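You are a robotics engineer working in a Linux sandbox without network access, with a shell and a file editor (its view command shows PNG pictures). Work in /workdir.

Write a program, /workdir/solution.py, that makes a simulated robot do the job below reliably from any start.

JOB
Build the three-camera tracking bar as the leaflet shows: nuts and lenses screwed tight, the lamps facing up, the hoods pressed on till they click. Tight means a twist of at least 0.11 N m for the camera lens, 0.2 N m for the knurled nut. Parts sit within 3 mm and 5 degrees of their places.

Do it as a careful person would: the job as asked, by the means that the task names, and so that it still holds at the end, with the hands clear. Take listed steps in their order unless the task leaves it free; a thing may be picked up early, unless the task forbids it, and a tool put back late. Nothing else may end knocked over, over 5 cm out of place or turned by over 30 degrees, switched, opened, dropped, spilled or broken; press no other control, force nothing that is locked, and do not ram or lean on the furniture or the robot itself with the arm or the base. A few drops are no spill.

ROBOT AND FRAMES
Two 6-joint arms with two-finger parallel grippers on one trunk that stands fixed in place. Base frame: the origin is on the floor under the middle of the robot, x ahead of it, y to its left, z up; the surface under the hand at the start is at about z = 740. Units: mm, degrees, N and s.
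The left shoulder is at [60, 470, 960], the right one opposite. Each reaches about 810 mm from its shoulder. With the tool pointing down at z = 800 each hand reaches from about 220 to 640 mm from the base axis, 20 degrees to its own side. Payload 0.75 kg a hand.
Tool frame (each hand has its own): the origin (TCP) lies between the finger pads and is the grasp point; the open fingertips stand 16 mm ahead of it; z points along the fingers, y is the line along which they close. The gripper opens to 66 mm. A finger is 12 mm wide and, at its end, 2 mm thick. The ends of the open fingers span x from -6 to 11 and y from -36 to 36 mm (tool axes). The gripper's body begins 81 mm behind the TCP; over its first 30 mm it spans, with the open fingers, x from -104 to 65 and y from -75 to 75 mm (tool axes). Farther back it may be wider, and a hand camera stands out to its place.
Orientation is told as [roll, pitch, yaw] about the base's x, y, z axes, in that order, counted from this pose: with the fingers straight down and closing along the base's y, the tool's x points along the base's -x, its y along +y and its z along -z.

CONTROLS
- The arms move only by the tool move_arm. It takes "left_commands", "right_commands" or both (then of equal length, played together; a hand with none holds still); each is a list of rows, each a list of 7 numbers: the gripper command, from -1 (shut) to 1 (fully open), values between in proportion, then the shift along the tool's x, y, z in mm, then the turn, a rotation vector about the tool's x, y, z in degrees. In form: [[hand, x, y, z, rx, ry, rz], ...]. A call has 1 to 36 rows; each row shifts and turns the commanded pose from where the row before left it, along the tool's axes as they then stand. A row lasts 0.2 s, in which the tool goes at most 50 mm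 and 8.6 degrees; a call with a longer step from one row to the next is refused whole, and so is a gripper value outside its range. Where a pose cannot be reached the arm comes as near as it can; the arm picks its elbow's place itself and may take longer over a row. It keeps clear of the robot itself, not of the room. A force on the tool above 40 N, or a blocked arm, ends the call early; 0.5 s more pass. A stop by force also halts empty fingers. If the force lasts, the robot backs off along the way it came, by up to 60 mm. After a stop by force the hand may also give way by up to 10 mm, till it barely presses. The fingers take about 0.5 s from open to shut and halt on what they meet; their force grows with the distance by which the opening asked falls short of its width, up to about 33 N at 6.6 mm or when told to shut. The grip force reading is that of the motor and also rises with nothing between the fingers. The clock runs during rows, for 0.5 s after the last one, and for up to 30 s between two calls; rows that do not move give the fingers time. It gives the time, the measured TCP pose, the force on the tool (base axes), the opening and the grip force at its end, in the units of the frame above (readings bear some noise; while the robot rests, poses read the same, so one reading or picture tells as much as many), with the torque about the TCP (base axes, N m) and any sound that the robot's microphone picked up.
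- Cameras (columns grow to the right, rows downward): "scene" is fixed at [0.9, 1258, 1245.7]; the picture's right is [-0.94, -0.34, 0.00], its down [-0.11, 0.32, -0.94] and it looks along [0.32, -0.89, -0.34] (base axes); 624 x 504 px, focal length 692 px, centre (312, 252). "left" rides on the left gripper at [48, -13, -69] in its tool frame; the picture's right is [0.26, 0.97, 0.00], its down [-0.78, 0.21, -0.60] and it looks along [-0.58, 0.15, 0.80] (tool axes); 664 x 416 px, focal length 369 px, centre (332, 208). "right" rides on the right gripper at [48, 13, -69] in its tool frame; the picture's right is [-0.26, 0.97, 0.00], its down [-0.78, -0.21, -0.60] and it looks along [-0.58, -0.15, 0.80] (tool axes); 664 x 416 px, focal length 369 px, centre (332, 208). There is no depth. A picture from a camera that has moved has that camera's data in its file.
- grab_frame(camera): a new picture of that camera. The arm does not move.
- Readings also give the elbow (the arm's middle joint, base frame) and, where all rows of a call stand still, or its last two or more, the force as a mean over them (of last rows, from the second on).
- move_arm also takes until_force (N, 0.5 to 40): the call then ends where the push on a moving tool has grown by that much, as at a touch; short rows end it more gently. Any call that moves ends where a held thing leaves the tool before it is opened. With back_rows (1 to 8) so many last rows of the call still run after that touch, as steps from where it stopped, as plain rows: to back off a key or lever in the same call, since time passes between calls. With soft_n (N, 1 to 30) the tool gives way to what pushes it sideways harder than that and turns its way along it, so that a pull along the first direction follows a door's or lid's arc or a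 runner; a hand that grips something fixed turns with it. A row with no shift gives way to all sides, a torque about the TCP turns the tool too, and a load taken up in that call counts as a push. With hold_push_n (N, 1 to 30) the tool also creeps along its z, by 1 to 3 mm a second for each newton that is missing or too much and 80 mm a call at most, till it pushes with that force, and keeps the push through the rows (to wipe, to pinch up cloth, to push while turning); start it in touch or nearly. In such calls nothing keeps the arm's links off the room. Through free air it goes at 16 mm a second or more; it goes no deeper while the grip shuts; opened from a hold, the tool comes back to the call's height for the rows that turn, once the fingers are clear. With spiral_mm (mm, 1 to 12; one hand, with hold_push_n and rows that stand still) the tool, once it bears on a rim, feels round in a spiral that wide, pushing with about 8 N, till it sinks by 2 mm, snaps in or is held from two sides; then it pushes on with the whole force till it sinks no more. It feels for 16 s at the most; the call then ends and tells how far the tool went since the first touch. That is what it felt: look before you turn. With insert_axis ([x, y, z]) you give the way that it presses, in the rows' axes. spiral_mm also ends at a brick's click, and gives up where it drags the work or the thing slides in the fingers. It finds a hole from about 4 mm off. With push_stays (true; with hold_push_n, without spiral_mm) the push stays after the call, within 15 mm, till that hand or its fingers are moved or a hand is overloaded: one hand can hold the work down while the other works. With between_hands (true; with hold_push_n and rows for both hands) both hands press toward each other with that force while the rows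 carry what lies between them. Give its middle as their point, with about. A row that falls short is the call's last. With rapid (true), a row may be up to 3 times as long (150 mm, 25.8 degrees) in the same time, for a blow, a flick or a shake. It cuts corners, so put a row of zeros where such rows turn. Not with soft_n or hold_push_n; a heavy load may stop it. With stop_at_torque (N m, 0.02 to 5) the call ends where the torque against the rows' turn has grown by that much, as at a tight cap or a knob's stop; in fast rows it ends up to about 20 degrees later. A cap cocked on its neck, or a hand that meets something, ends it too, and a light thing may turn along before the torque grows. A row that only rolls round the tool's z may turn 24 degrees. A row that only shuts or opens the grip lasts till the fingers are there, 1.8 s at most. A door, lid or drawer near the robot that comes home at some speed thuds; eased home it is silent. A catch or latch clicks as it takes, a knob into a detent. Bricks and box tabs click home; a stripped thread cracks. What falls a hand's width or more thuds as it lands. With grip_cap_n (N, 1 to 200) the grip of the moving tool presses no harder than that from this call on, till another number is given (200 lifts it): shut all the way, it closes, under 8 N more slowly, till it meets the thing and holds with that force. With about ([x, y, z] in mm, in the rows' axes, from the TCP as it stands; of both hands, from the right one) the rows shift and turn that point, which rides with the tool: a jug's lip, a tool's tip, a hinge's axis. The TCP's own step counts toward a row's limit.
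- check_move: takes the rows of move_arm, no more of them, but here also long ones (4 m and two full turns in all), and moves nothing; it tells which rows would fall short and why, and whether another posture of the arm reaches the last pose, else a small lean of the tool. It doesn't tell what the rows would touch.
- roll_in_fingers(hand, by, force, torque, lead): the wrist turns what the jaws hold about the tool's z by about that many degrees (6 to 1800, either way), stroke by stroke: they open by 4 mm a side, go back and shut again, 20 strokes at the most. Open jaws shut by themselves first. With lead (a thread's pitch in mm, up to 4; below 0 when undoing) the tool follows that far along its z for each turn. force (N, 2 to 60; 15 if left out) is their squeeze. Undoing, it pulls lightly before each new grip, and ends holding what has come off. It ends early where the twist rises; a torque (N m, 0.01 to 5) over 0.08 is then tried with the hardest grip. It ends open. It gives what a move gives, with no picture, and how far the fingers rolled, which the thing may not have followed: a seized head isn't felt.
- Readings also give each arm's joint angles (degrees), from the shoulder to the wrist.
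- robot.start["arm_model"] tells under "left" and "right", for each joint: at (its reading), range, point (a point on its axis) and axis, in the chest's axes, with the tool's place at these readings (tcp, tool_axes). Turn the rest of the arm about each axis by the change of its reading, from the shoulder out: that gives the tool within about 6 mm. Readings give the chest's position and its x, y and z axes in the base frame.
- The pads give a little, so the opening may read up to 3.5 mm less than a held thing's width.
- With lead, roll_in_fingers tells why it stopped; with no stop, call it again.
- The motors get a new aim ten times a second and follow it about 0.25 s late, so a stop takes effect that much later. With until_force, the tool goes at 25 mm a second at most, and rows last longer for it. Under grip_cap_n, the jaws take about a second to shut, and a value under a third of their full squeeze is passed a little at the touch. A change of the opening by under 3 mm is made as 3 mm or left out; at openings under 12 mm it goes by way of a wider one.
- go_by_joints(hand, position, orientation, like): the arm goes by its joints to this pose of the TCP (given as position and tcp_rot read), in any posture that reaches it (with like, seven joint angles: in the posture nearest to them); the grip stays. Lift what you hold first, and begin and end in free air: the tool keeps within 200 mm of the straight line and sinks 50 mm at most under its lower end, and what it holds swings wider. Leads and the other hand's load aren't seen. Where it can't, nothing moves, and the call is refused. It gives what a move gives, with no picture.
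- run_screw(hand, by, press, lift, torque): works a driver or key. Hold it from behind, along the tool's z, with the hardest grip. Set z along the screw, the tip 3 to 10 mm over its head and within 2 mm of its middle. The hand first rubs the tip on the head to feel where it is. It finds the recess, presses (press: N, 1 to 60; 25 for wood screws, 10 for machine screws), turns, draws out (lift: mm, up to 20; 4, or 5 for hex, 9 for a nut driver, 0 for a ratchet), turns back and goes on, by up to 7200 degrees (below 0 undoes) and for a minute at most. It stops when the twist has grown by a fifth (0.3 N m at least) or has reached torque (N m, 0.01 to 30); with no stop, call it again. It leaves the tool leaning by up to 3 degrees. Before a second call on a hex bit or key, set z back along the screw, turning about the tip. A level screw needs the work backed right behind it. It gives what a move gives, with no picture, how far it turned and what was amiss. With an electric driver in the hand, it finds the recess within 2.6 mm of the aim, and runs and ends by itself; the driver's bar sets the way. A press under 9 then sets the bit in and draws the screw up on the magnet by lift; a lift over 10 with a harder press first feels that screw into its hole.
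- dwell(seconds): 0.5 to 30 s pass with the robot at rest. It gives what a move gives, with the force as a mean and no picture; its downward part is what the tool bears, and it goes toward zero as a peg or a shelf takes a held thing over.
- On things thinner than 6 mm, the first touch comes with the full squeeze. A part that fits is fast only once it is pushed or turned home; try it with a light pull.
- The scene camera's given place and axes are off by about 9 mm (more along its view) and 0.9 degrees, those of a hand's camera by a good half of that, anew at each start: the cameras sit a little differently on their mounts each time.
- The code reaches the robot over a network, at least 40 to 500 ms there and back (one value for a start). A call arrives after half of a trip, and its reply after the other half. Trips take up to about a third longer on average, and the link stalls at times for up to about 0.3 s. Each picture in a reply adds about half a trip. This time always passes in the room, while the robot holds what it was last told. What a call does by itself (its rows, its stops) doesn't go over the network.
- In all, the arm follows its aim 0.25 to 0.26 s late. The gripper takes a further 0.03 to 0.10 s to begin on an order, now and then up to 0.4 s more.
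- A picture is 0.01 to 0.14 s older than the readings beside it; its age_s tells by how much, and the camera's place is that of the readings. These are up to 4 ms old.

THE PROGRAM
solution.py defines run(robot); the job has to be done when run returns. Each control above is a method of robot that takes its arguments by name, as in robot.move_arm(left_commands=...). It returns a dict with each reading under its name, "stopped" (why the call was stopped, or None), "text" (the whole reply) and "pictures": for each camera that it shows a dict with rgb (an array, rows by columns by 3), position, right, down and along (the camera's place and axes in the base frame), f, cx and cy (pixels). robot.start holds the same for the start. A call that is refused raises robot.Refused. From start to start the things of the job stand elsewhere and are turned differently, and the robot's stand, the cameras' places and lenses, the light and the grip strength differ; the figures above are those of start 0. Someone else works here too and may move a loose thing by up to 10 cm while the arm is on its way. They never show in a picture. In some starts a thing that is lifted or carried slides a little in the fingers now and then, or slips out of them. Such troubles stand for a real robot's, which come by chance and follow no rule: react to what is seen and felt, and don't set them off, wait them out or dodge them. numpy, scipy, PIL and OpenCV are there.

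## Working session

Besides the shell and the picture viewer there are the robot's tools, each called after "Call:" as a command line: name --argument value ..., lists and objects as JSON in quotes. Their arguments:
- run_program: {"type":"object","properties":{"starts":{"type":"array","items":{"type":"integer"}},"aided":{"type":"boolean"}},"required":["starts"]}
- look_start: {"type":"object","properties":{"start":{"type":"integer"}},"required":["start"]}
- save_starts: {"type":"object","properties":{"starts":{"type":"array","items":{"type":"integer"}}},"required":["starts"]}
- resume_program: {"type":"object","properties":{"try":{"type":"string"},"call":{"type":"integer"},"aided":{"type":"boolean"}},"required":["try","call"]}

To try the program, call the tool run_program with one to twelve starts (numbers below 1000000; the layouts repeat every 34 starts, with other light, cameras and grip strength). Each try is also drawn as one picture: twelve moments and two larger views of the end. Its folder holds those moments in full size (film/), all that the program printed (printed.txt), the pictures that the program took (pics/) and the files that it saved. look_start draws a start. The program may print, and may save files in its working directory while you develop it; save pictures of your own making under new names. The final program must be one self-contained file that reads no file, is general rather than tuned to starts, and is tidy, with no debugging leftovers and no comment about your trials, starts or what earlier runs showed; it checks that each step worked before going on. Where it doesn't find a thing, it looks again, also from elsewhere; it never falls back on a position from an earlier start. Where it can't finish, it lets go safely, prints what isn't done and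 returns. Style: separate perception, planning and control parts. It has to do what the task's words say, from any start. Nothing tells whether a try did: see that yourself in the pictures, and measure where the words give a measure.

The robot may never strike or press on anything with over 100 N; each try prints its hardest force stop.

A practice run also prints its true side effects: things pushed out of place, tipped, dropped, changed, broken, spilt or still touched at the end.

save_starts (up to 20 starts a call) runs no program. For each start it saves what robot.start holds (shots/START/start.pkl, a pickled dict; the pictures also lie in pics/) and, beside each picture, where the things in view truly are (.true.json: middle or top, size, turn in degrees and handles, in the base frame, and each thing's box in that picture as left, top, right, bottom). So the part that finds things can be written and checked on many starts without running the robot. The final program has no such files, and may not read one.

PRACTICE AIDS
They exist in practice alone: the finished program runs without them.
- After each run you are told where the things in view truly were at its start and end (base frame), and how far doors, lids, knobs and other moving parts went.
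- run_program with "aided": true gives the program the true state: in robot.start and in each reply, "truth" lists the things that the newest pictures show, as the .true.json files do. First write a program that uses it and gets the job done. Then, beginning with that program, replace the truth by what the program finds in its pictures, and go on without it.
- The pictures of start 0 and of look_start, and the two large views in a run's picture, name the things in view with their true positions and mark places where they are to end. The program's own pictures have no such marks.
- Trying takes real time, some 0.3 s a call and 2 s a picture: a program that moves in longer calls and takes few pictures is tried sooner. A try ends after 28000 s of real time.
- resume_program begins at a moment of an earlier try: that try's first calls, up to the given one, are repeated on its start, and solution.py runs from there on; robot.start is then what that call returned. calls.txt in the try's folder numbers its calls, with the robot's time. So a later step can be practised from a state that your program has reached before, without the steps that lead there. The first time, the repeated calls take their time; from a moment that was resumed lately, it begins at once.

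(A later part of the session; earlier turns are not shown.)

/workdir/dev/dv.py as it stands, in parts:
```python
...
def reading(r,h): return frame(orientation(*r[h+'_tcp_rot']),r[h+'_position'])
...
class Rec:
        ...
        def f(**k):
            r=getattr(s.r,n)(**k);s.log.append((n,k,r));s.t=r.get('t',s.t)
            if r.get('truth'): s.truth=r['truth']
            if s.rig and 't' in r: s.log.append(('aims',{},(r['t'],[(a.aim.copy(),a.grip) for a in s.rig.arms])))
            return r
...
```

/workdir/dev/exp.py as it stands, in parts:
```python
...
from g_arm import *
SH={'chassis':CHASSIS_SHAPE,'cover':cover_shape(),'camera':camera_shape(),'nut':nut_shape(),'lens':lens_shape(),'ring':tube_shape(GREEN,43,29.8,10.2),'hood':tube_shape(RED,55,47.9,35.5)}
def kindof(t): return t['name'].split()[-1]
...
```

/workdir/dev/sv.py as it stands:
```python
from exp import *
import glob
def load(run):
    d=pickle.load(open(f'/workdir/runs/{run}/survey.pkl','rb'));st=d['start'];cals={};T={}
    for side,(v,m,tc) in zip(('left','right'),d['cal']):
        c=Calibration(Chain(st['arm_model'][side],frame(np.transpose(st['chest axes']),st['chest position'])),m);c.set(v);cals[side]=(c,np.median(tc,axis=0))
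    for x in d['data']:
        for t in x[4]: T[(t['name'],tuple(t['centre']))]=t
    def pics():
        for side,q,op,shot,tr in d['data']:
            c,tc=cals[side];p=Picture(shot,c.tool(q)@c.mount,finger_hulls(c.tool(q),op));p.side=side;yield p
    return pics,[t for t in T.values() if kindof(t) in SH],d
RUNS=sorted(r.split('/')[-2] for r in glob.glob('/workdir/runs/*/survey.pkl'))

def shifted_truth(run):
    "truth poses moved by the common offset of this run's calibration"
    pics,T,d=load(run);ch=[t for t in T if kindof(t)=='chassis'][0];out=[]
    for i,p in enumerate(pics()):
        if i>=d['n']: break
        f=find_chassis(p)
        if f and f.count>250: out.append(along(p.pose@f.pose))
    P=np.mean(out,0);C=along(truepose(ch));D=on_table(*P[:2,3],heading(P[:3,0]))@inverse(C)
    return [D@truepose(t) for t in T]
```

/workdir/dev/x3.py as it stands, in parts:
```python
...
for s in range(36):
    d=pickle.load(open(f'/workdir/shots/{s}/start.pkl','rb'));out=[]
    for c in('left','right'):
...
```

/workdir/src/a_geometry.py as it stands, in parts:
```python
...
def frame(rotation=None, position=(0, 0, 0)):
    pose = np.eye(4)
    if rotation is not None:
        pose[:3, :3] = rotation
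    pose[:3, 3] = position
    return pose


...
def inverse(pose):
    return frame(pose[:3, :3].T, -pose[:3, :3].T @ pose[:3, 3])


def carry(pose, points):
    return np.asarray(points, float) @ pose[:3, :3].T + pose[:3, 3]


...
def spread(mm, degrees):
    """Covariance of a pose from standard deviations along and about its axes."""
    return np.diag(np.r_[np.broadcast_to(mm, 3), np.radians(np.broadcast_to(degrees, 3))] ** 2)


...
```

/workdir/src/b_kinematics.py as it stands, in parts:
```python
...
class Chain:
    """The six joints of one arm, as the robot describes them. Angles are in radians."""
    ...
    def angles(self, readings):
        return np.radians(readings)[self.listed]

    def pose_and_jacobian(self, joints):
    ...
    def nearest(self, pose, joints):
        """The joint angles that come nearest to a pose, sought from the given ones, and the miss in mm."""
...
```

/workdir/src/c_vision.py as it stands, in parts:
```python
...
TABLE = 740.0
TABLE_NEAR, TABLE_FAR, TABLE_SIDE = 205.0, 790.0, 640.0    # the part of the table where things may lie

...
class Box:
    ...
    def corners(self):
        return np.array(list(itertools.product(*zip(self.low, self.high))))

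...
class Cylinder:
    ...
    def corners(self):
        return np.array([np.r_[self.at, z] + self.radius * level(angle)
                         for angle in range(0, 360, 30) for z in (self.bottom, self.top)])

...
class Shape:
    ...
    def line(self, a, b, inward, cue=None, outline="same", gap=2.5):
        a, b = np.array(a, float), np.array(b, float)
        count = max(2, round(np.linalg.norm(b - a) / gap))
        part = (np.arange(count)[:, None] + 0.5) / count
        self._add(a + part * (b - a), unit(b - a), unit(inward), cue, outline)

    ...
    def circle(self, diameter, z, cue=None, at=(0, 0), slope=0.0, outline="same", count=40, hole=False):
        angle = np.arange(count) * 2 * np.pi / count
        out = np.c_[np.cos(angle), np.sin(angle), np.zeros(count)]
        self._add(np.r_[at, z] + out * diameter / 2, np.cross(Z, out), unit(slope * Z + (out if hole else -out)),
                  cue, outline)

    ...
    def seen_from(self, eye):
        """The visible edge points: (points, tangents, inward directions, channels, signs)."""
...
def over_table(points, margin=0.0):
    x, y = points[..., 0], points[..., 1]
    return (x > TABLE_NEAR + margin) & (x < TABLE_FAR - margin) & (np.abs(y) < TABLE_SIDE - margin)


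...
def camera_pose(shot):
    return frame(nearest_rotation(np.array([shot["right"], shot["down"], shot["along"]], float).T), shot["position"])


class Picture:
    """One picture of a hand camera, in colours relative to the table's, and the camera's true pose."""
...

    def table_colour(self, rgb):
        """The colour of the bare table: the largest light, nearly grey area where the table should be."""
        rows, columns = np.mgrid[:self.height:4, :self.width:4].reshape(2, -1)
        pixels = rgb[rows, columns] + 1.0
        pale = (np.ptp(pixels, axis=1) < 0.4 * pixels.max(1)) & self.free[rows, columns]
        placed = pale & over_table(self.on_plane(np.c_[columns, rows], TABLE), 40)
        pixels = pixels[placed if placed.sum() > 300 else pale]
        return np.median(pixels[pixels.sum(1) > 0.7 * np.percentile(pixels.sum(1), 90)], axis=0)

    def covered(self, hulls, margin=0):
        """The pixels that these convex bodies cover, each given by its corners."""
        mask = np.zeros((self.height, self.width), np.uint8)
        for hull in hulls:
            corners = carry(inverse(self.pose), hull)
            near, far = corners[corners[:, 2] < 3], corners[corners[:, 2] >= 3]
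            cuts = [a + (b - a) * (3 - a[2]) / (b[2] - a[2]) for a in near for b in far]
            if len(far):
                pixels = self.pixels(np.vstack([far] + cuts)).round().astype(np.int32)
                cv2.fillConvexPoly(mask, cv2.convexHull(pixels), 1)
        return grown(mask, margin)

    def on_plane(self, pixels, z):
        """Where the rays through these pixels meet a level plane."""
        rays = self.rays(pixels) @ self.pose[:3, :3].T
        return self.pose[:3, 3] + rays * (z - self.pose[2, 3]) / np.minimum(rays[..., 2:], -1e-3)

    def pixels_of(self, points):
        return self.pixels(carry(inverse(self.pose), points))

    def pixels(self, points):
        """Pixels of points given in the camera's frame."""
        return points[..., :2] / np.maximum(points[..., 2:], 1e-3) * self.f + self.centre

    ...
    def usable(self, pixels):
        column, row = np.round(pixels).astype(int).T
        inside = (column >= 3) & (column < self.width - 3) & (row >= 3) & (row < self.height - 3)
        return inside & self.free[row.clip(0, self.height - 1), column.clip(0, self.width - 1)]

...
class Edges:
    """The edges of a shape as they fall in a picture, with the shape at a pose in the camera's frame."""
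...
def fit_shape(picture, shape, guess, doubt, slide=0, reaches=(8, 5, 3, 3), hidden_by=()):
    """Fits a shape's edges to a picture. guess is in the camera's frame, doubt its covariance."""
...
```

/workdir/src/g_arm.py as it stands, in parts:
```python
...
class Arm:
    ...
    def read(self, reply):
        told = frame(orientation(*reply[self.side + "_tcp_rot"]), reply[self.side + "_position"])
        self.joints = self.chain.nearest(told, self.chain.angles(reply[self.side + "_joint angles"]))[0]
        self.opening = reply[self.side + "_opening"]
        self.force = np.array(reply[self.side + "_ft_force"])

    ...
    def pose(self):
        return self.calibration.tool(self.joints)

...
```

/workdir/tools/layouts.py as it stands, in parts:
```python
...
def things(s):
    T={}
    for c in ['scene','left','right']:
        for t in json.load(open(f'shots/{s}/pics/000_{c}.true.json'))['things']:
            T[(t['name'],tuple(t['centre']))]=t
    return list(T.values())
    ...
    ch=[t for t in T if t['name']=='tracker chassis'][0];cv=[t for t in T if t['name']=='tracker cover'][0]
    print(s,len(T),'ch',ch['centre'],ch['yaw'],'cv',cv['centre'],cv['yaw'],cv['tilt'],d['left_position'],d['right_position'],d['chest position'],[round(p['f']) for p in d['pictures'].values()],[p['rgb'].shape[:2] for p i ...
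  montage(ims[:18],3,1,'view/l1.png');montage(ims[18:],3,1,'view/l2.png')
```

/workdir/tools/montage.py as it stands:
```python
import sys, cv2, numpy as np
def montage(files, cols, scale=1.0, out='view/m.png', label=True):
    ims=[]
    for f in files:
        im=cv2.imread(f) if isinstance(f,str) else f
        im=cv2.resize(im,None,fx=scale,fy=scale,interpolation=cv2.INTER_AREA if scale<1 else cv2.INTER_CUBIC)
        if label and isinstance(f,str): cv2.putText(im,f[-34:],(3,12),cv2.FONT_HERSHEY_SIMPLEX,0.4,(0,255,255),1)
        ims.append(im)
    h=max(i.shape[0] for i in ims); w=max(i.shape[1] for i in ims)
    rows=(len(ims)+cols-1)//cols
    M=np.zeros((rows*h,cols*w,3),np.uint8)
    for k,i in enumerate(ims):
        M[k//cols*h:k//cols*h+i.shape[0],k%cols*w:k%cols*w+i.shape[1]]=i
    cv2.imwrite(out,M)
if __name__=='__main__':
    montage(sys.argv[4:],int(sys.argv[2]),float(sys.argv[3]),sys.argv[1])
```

View /workdir/view/m.png

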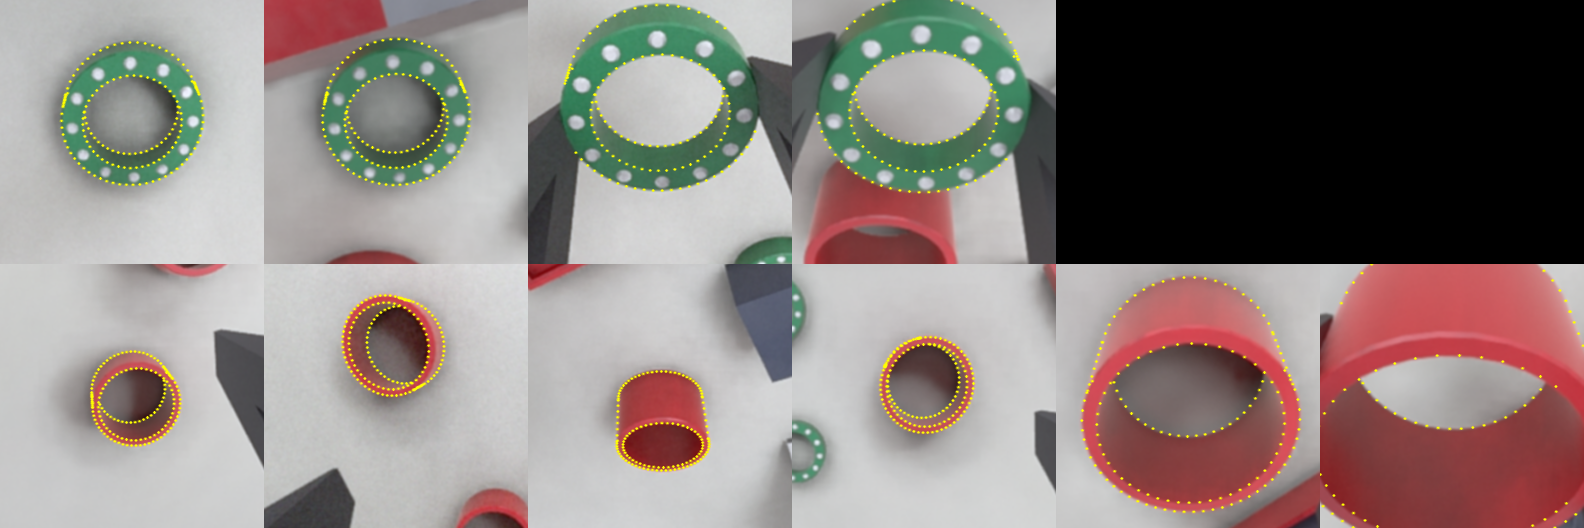

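```bash
cd /workdir/dev; sed -i "s/tube_shape(GREEN,43,29.8,10.2)/tube_shape(GREEN,42.6,29.9,9.5)/; s/tube_shape(RED,55,47.9,35.5)/tube_shape(RED,54.6,47.2,34.4)/" exp.py; cat > x8.py <<'E'
from sv import *
from collections import defaultdict
st=defaultdict(list)
for run in RUNS:
    pics,T,d=load(run);P0=shifted_truth(run)
    for p in pics():
        back=inverse(p.pose);allm=p.covered([carry(P,b.corners()) for t,P in zip(T,P0) for b,_ in SH[kindof(t)].solids],4)
        rows,cols=np.mgrid[:p.height,:p.width];on=p.on_plane(np.stack([cols,rows],-1),TABLE);m=~allm&p.free&over_table(on,40)&(on[...,0]<660)
        if m.sum()>999: st['table'].append([np.percentile(x[m],[1,10,50,90,99]) for x in(p.light,*p.tints)])
        for t,P in zip(T,P0):
            k=kindof(t);c=carry(back,t['centre'])
            if c[2]<50 or np.linalg.norm(c)>480: continue
            if len(Edges(p,SH[k],back@P).points)<(.4 if k in('cover','chassis') else .9)*len(SH[k].seen_from(inverse(back@P)[:3,3])[0]): continue
            A=np.kron(np.eye(2),P[:3,:3].T);f=fit_shape(p,SH[k],back@P,A@spread((6,6,1.5),(.4,.4,5))@A.T,14)
            if f.support<.7: continue
            m=p.covered([carry(p.pose@f.pose,b.corners()) for b,_ in SH[k].solids])&p.free
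            st[k].append([np.percentile(x[m],[10,25,50,75,90]) for x in(p.light,*p.tints)])
for k,v in st.items():
    v=np.array(v);print(k,len(v))
    for i,n in enumerate('LRGB'): print('  ',n,*[(np.percentile(v[:,i],q,axis=0)*100).round(1) for q in(3,50,97)])
E
python x8.py
```

```text
table 173
   L [ 23.2  36.1  92.7 102.5 104.2] [ 57.8  81.   98.6 107.2 110.7] [ 75.1  91.7 101.5 118.9 123.5]
   R [-3.3 -2.7 -0.1  0.2  0.6] [-0.5 -0.3  0.   0.7  1.7] [-0.2  0.1  1.  33.2 44. ]
   G [-24.5 -18.4  -0.2   0.    0.2] [-0.8 -0.3 -0.   0.2  0.4] [-0.3 -0.1  0.2  0.4  0.7]
   B [-19.6 -14.7  -0.7  -0.2   0.2] [-1.2 -0.6 -0.1  0.3  0.5] [-0.6 -0.2  0.2  3.9  4.6]
chassis 78
   L [24.6 28.8 34.  39.1 47.6] [31.1 37.5 42.9 49.1 56.5] [35.1 42.1 49.1 56.4 65.1]
   R [-13.7  16.1  31.4  36.3  39.2] [-1.4 22.4 35.1 39.  42.3] [ 3.5 27.6 38.3 42.2 45.6]
   G [-24.4 -22.4 -20.3 -15.   -3.3] [-22.9 -21.2 -19.  -12.2  -0.9] [-21.4 -19.8 -17.4  -8.7  14.3]
   B [-21.3 -19.8 -18.1 -13.   -2.9] [-19.4 -17.8 -16.1 -10.4  -1.1] [-17.9 -16.4 -13.9  -7.9  -0.4]
camera 60
   L [38.5 49.1 57.1 62.7 67.3] [49.8 63.  71.8 78.1 83.2] [ 59.1  73.   92.8 116.  126.1]
   R [-7.6 -3.5 -2.8 -1.9 -0.5] [-3.7 -2.4 -1.7 -0.4  0. ] [-2.7 -1.1 -0.1  1.3  1.9]
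   G [-2.5 -2.2 -1.8 -1.3 -0.5] [-2.  -1.6 -1.2 -0.3 -0. ] [-1.5 -0.9 -0.1  0.1  0.3]
   B [-1.3 -0.8  0.2  2.8  4.1] [0.1 0.5 3.3 3.9 5.4] [0.8 3.1 4.2 4.8 9.8]
lens 61
   L [ 2.7 16.9 21.6 27.  38.4] [17.9 20.6 24.7 34.  47.8] [26.  30.6 38.6 49.8 66. ]
   R [-3.  -2.4 -1.6 -0.6 -0.2] [-2.3 -1.6 -0.7 -0.   0.5] [0.4 1.5 2.9 4.6 6.4]
   G [-3.4 -2.1 -1.7 -1.3 -0.8] [-1.9 -1.6 -1.2 -0.7 -0.2] [-1.5 -1.2 -0.7 -0.1  0.4]
   B [-5.9 -4.1 -2.1 -0.8  0.1] [-0.2  0.5  2.   3.1  3.7] [0.6 1.6 3.2 3.9 5.9]
nut 53
   L [48.5 54.8 59.8 60.7 62.5] [58.7 67.9 75.  77.3 78.9] [ 67.2  86.  125.7 131.5 134.4]
   R [-3.3 -3.2 -3.  -2.4 -0.7] [-2.3 -2.2 -1.9 -0.9 -0.3] [-1.1 -0.9 -0.5  0.3  1.5]
   G [-2.4 -2.3 -2.  -1.5 -0.9] [-1.7 -1.5 -1.4 -0.8 -0.2] [-1.  -0.9 -0.6 -0.2  0.1]
   B [-0.9  0.4  1.8  2.6  2.8] [0.5 1.9 3.6 3.9 4. ] [1.5 3.4 4.3 4.8 5. ]
cover 65
   L [16.8 21.8 29.9 34.4 36.9] [23.5 27.9 33.7 38.4 40.8] [28.3 33.3 38.7 44.6 48.8]
   R [-6.  -5.6 -5.1 -4.1 -3. ] [-5.6 -5.2 -4.6 -3.2 -2. ] [-5.  -4.6 -3.8 -1.9 -0.2]
   G [-3.4 -3.2 -2.8 -2.3 -1.7] [-3.1 -2.8 -2.5 -1.9 -1.3] [-2.6 -2.4 -2.2 -1.6 -0.8]
   B [1.  3.6 6.2 7.2 7.7] [3.4 5.3 7.3 8.  8.5] [4.7 6.3 7.9 8.6 9.1]
ring 51
   L [22.  26.6 40.  51.6 62.5] [29.8 39.5 47.8 60.3 71.6] [40.2 45.3 52.4 65.3 76.7]
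   R [-17.1 -13.6 -10.1  -4.4  -1.7] [-14.9 -11.3  -6.   -1.2  -0.4] [-12.6  -9.5  -4.8  -0.6  -0.1]
   G [ 0.5  0.8  4.9 10.6 13.5] [ 0.7  1.4  6.8 12.7 16.3] [ 1.8  4.8 12.2 16.3 18.5]
   B [-3.8 -3.  -1.6 -0.6  0.1] [-2.5 -1.6 -0.8 -0.2  0.4] [-1.3 -0.8 -0.2  0.3  0.8]
hood 57
   L [12.9 17.9 30.9 37.5 45.5] [21.7 26.  38.  47.1 52.9] [27.7 32.5 45.6 51.9 58.6]
   R [ 3.2  7.6 14.1 24.  35.6] [ 5.5 15.7 28.2 35.4 39.5] [26.7 35.9 40.5 43.9 46.4]
   G [-23.8 -22.7 -20.9 -18.6 -13.6] [-21.  -17.7 -13.9  -7.3  -2.7] [-19.2 -12.6  -6.5  -3.3  -1.4]
   B [-22.7 -21.  -19.6 -17.5 -13. ] [-18.7 -17.5 -14.4  -8.5  -3. ] [-16.4 -11.4  -7.4  -4.   -1.7]
```

```bash
cd /workdir/dev; cat > x9.py <<'E'
from sv import *
ims=[]
G=np.stack([*np.meshgrid(np.arange(900,100,-4.),np.arange(800,-800,-4.),indexing='ij')],-1);G=np.concatenate([G,np.full(G.shape[:2]+(1,),740.)],-1)
for run in RUNS:
    pics,T,d=load(run);acc=np.zeros(G.shape);w=np.zeros(G.shape[:2])+1e-9
    for p in pics():
        s=carry(inverse(p.pose),G);u=p.pixels(s).clip(-9,9999);ok=p.usable(u.reshape(-1,2)).reshape(w.shape)&(s[...,2]>30)
        c=cv2.remap(p.colour,u[...,0].astype('f4'),u[...,1].astype('f4'),1);k=ok*((p.pose[2,3]-740)/np.linalg.norm(s,axis=-1))**12;acc+=c*k[...,None];w+=k
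    im=(255*(acc/w[...,None]*.72).clip(0,1)**.7).astype('uint8')[...,::-1].copy()
    for x in(200,690): cv2.line(im,(0,(900-x)//4),(400,(900-x)//4),(255,0,255))
    for y in(620,-620): cv2.line(im,((800-y)//4,0),((800-y)//4,200),(255,0,255))
    cv2.putText(im,run[9:],(2,14),0,.5,(0,255,255));ims.append(im)
montage(ims,3,1.25,'/workdir/view/m.png')
E
python x9.py
```

```text
(no output)
```

View /workdir/view/m.png

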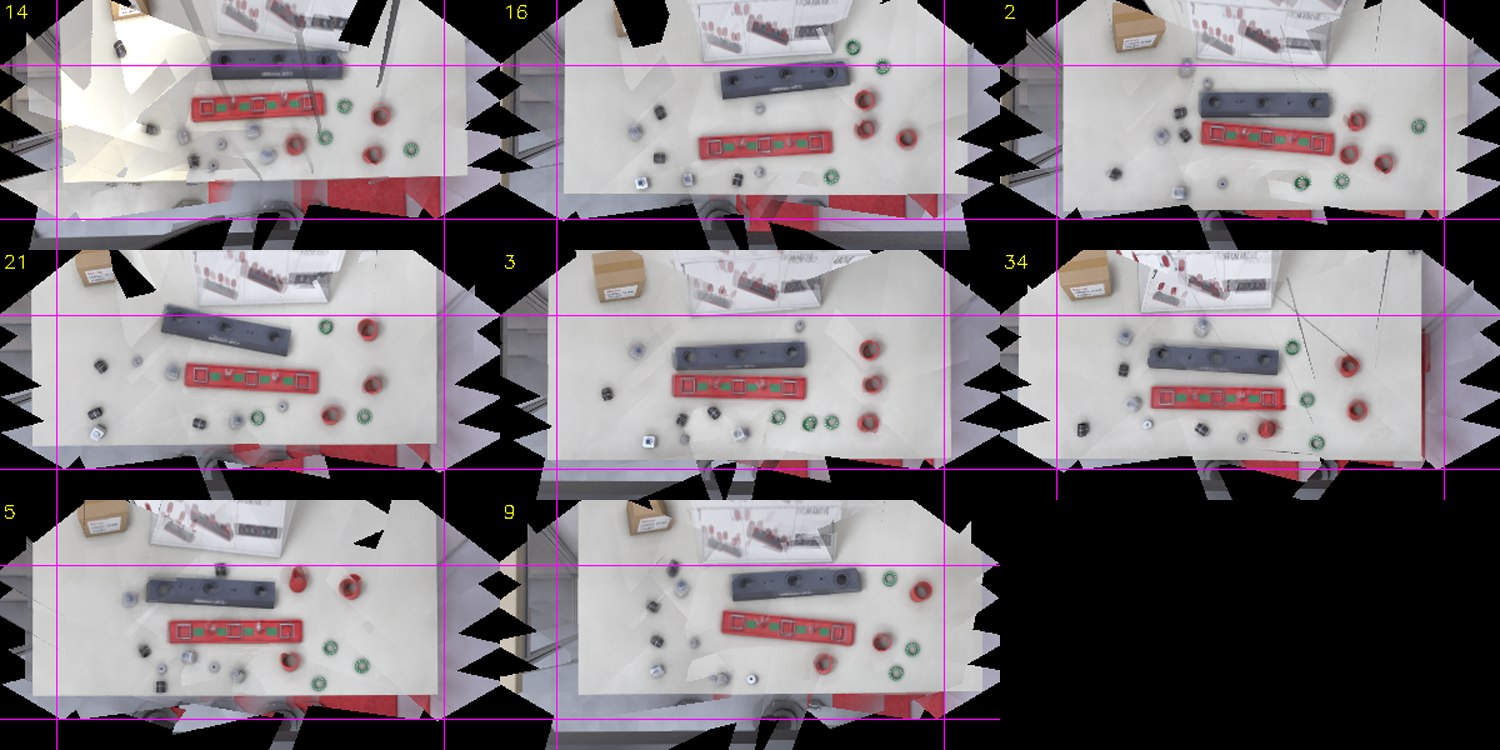

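```bash
cd /workdir
cat > dev/y1.py <<'E'
import sys;sys.path.insert(0,'/workdir/dev')
from sv import *
from layouts import things
ims=[]
G=np.stack([*np.meshgrid(np.arange(460,140,-4.),np.arange(400,-400,-4.),indexing='ij')],-1);G=np.concatenate([G,np.full(G.shape[:2]+(1,),740.)],-1)
for s in range(34):
    d=pickle.load(open(f'/workdir/shots/{s}/start.pkl','rb'));T=things(s);sh=d['pictures']['scene'];p=Picture(sh,camera_pose(sh))
    u=p.pixels_of(G);im=cv2.remap(sh['rgb'][...,::-1].copy(),u[...,0].astype('f4'),u[...,1].astype('f4'),1)
    prof=np.median(im[:,:90].astype(float).sum(2),axis=1);k=np.argmin(np.diff(ndimage.gaussian_filter1d(prof,1))[20:])+20;edge=460-4*k-2
    xs=sorted(t['centre'][0] for t in T if kindof(t) in SH);ys=[t['centre'][1] for t in T if kindof(t) in SH];ch=[t for t in T if kindof(t)=='chassis'][0]
    print(s,edge,xs[:2],int(xs[0]-edge),'ch',ch['centre'][:2],'y',min(ys),max(ys),'cam',np.round(sh['position'][:2]))
    cv2.line(im,(0,k),(20,k),(255,0,255));cv2.putText(im,str(s),(2,14),0,.5,(0,255,255));ims.append(im)
montage(ims,6,1.2,'/workdir/view/m.png')
E
python dev/y1.py
```

```text
0 234 [282.0, 299.0] 48 ch [424.0, 107.0] y -335.0 534.0 cam [   1. 1258.]
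1 254 [290.0, 294.0] 36 ch [430.0, -24.0] y -469.0 375.0 cam [-347. 1334.]
2 238 [283.0, 311.0] 45 ch [455.0, -57.0] y -541.0 429.0 cam [  42. 1207.]
3 250 [288.0, 295.0] 38 ch [459.0, 32.0] y -399.0 455.0 cam [ 115. -840.]
4 246 [280.0, 283.0] 34 ch [440.0, -58.0] y -607.0 237.0 cam [ 145. 1032.]
5 286 [306.0, 315.0] 20 ch [480.0, 50.0] y -354.0 389.0 cam [395. 889.]
6 278 [323.0, 340.0] 45 ch [469.0, 35.0] y -403.0 494.0 cam [-332. 1438.]
7 226 [295.0, 323.0] 69 ch [446.0, 2.0] y -483.0 411.0 cam [210. 901.]
8 238 [329.0, 340.0] 91 ch [454.0, 7.0] y -433.0 453.0 cam [  83. 1222.]
9 286 [326.0, 326.0] 40 ch [485.0, -125.0] y -544.0 309.0 cam [  23. -950.]
10 222 [301.0, 314.0] 79 ch [453.0, -36.0] y -536.0 405.0 cam [139. 841.]
11 350 [296.0, 307.0] -54 ch [425.0, 45.0] y -427.0 459.0 cam [-874. 1042.]
12 214 [279.0, 289.0] 65 ch [430.0, -50.0] y -498.0 400.0 cam [  -6. -146.]
13 238 [311.0, 340.0] 73 ch [445.0, 57.0] y -384.0 509.0 cam [  47. 1304.]
14 318 [371.0, 386.0] 53 ch [556.0, -36.0] y -515.0 409.0 cam [339. 926.]
15 266 [354.0, 358.0] 88 ch [472.0, -40.0] y -480.0 370.0 cam [-214. 1015.]
16 322 [311.0, 321.0] -11 ch [434.0, -45.0] y -493.0 370.0 cam [ 96. 167.]
17 150 [278.0, 299.0] 128 ch [448.0, -53.0] y -517.0 351.0 cam [ 174. -133.]
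18 278 [319.0, 342.0] 41 ch [505.0, 40.0] y -447.0 413.0 cam [278. 310.]
19 282 [318.0, 343.0] 36 ch [498.0, 74.0] y -360.0 443.0 cam [277. 957.]
20 234 [314.0, 329.0] 80 ch [449.0, 9.0] y -417.0 463.0 cam [ 75. 902.]
21 282 [325.0, 342.0] 43 ch [485.0, -5.0] y -394.0 493.0 cam [ -56. 1167.]
22 154 [266.0, 309.0] 112 ch [430.0, -50.0] y -535.0 402.0 cam [187.  83.]
23 286 [321.0, 408.0] 35 ch [514.0, 32.0] y -375.0 483.0 cam [140. 913.]
24 274 [342.0, 344.0] 68 ch [487.0, 126.0] y -407.0 476.0 cam [182. 902.]
25 226 [291.0, 294.0] 65 ch [453.0, 3.0] y -448.0 354.0 cam [220. 778.]
26 326 [367.0, 369.0] 41 ch [512.0, -64.0] y -516.0 402.0 cam [ 48. 801.]
27 274 [333.0, 337.0] 59 ch [508.0, -30.0] y -428.0 377.0 cam [ 221. -903.]
28 234 [272.0, 276.0] 38 ch [449.0, -4.0] y -370.0 485.0 cam [269. 955.]
29 178 [287.0, 303.0] 109 ch [424.0, 58.0] y -325.0 557.0 cam [ 112. -734.]
30 210 [302.0, 312.0] 92 ch [459.0, 24.0] y -369.0 480.0 cam [148. 938.]
31 274 [360.0, 371.0] 86 ch [478.0, 56.0] y -354.0 376.0 cam [299. 904.]
32 234 [285.0, 287.0] 51 ch [469.0, 59.0] y -372.0 436.0 cam [204. 882.]
33 266 [323.0, 343.0] 57 ch [472.0, -67.0] y -526.0 380.0 cam [-334. 1278.]
```

View /workdir/view/m.png

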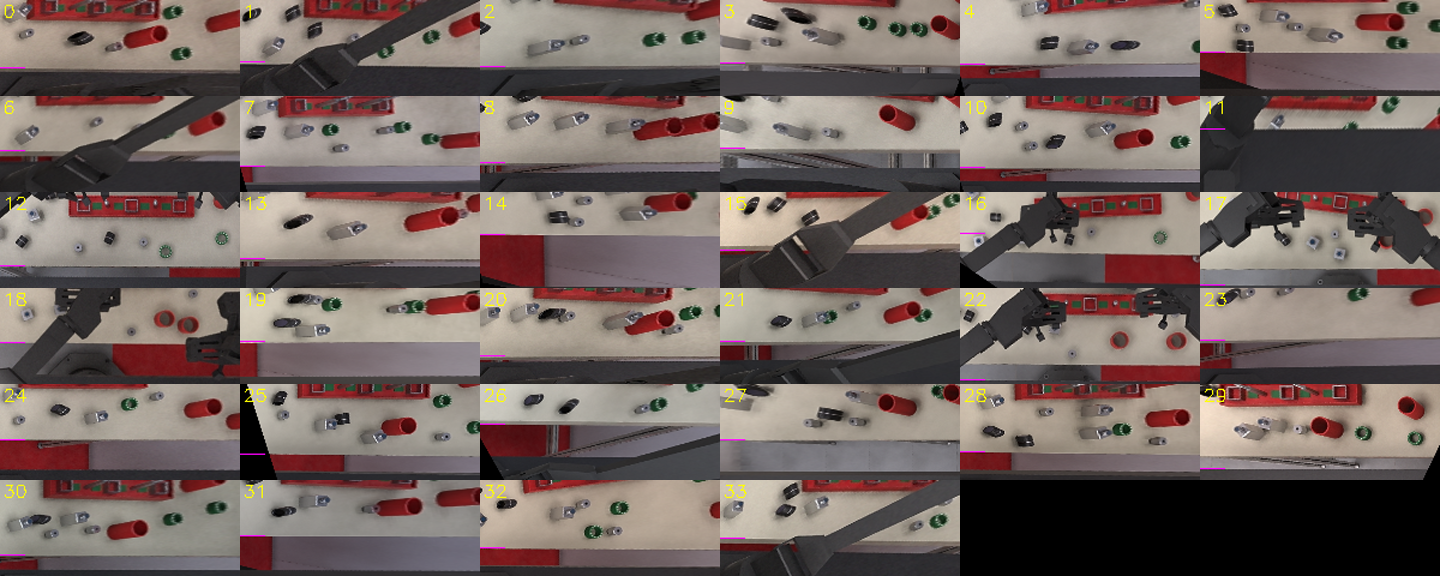

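```bash
cd /workdir/dev; cat > y2.py <<'E'
from sv import *
pics,T,d=load('027_start14');P=list(pics());idx=[0,1,4,5,6,7,8,9]
montage([d['data'][i][3]['rgb'][...,::-1].copy() for i in idx]+[cv2.resize(pickle.load(open('/workdir/shots/14/start.pkl','rb'))['pictures']['scene']['rgb'][...,::-1].copy(),(664,416))],3,.7,'/workdir/view/m.png')
E
python y2.py
```

```text
(no output)
```

View /workdir/view/m.png

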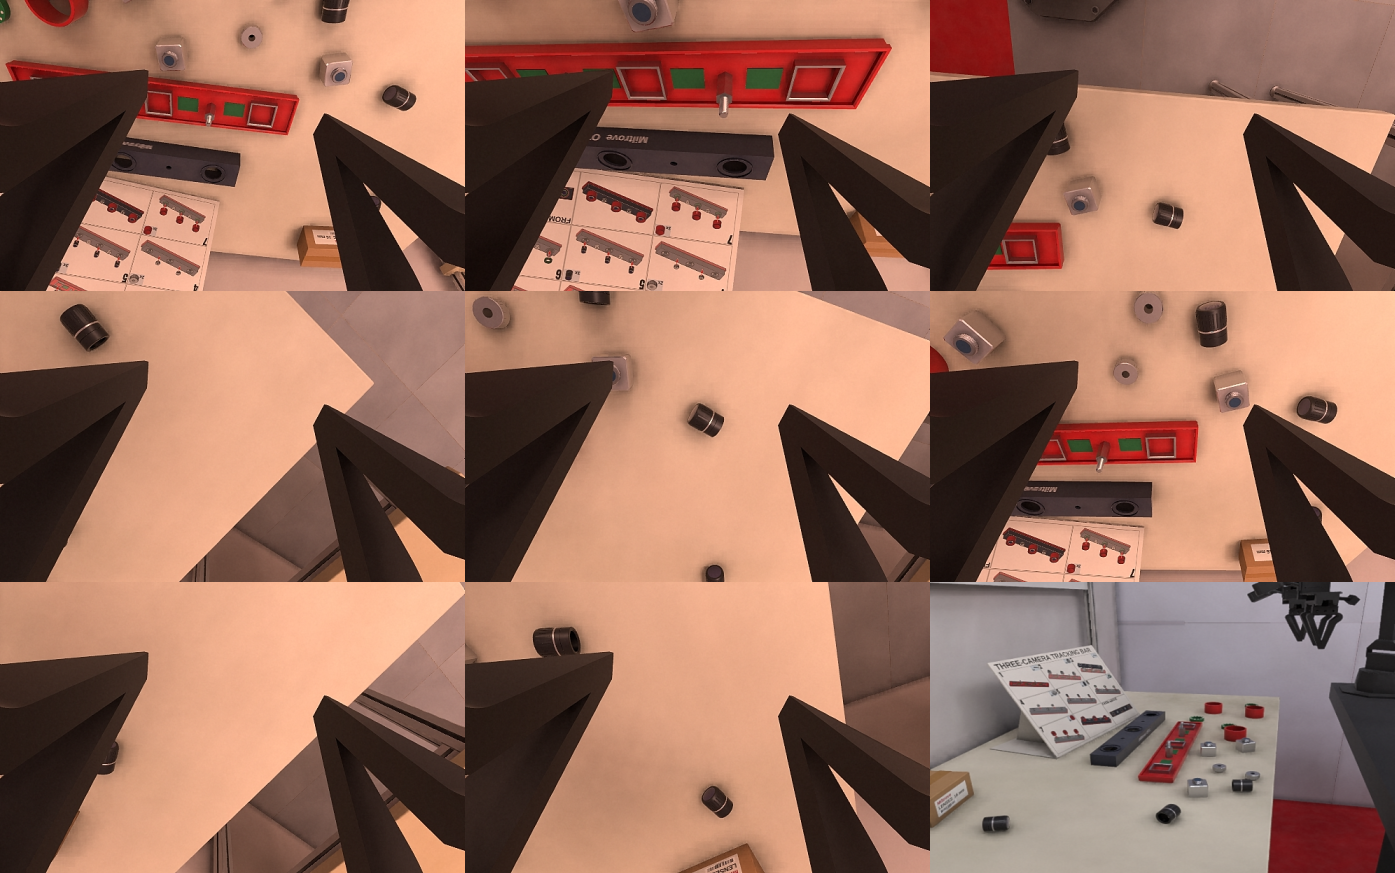

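```bash
cd /workdir
python - <<'E'
p='src/c_vision.py';s=open(p).read()
a=s.index('    def table_colour');b=s.index('    def covered')
s=s[:a]+'''    def table_colour(self, rgb):
        """The colour of the bare table: the largest light area where the table should be."""
        rows, columns = np.mgrid[:self.height:4, :self.width:4].reshape(2, -1)
        free = self.free[rows, columns]
        placed = free & over_table(self.on_plane(np.c_[columns, rows], TABLE), 100)
        pixels = rgb[rows, columns][placed if placed.sum() > 500 else free] + 1.0
        return np.median(pixels[pixels[:, 1] > 0.75 * np.percentile(pixels[:, 1], 93)], axis=0)

'''+s[b:]
s=s.replace('205.0, 790.0, 640.0','225.0, 790.0, 640.0')
open(p,'w').write(s)
E
cd dev; cat > y3.py <<'E'
from sv import *
st=pickle.load(open('/workdir/runs/016_start0/log.pkl','rb'))[0][2]
ch=Chain(st['arm_model']['left'],frame(np.transpose(st['chest axes']),st['chest position']))
D=[];Tq=[]
for run in('026','025','020','018'):
    log=pickle.load(open(f'/workdir/runs/{run}_start0/log.pkl','rb'))
    for (n,k,r),(n2,_,a) in zip(log,log[1:]):
        if n=='move_arm' and n2=='aims' and 'left_commands' in k and not r['stopped'] and abs(np.array(k['left_commands'][-1][1:])).max()<1e-3:
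            q=ch.nearest(reading(r,'left'),ch.angles(r['left_joint angles']))[0];P,J=ch.pose_and_jacobian(q)
            w=np.r_[r['left_ft_force'],np.array(r['left_moment'])*1000];D.append(np.degrees(a[1][0][0]-q));Tq.append(-J.T@w/1000)
            if run=='026' and w[2]>8: print(r['t'],w[:3],D[-1],Tq[-1])
D=np.array(D);Tq=np.array(Tq)
import matplotlib
E
sed -i '$d' y3.py; cat >> y3.py <<'E'
im=np.full((600,900,3),255,np.uint8)
for j in range(6):
    sx=np.abs(D[:,j]).max() if j<5 else 3;sy=np.abs(Tq[:,j]).max();ox,oy=150+300*(j%3),150+300*(j//3)
    cv2.line(im,(ox-140,oy),(ox+140,oy),(0,0,0));cv2.line(im,(ox,oy-140),(ox,oy+140),(0,0,0));cv2.putText(im,f'j{j+1} {sx:.2f}deg {sy:.2f}Nm',(ox-140,oy-130),0,.5,(0,0,255))
    for a,b in zip(D[:,j],Tq[:,j]):
        if abs(a)<=sx: cv2.circle(im,(int(ox+140*a/sx),int(oy-140*b/sy)),2,(200,0,0),-1)
cv2.imwrite('/workdir/view/m.png',im)
E
python y3.py
```

```text
399.4 [0.3 0.6 8.7] [ 0.27  0.93  0.39  0.01 -0.1   0.18] [ 0.35  3.47  1.84  0.09 -0.1  -0.07]
401.5 [-5.1  4.8 16.3] [ 0.28  1.6   0.41 -0.15 -0.57  0.22] [ 0.74  5.62  0.94  0.25 -1.35 -0.02]
449.4 [-1.9  0.7 14.8] [-0.21  1.32  0.82 -0.06 -0.81  0.47] [-0.2   5.56  2.46  0.06 -0.43  0.08]
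451.9 [-8.1  6.4 23.2] [ 0.32  1.94  0.89 -0.01 -1.44  0.13] [ 0.61  7.97  1.31  0.25 -1.8   0.08]
454.7 [-8.2  6.6 27.6] [ 0.36  2.78  0.56 -0.08 -1.36  0.46] [ 0.76  9.57  2.1   0.36 -1.92  0.02]
```

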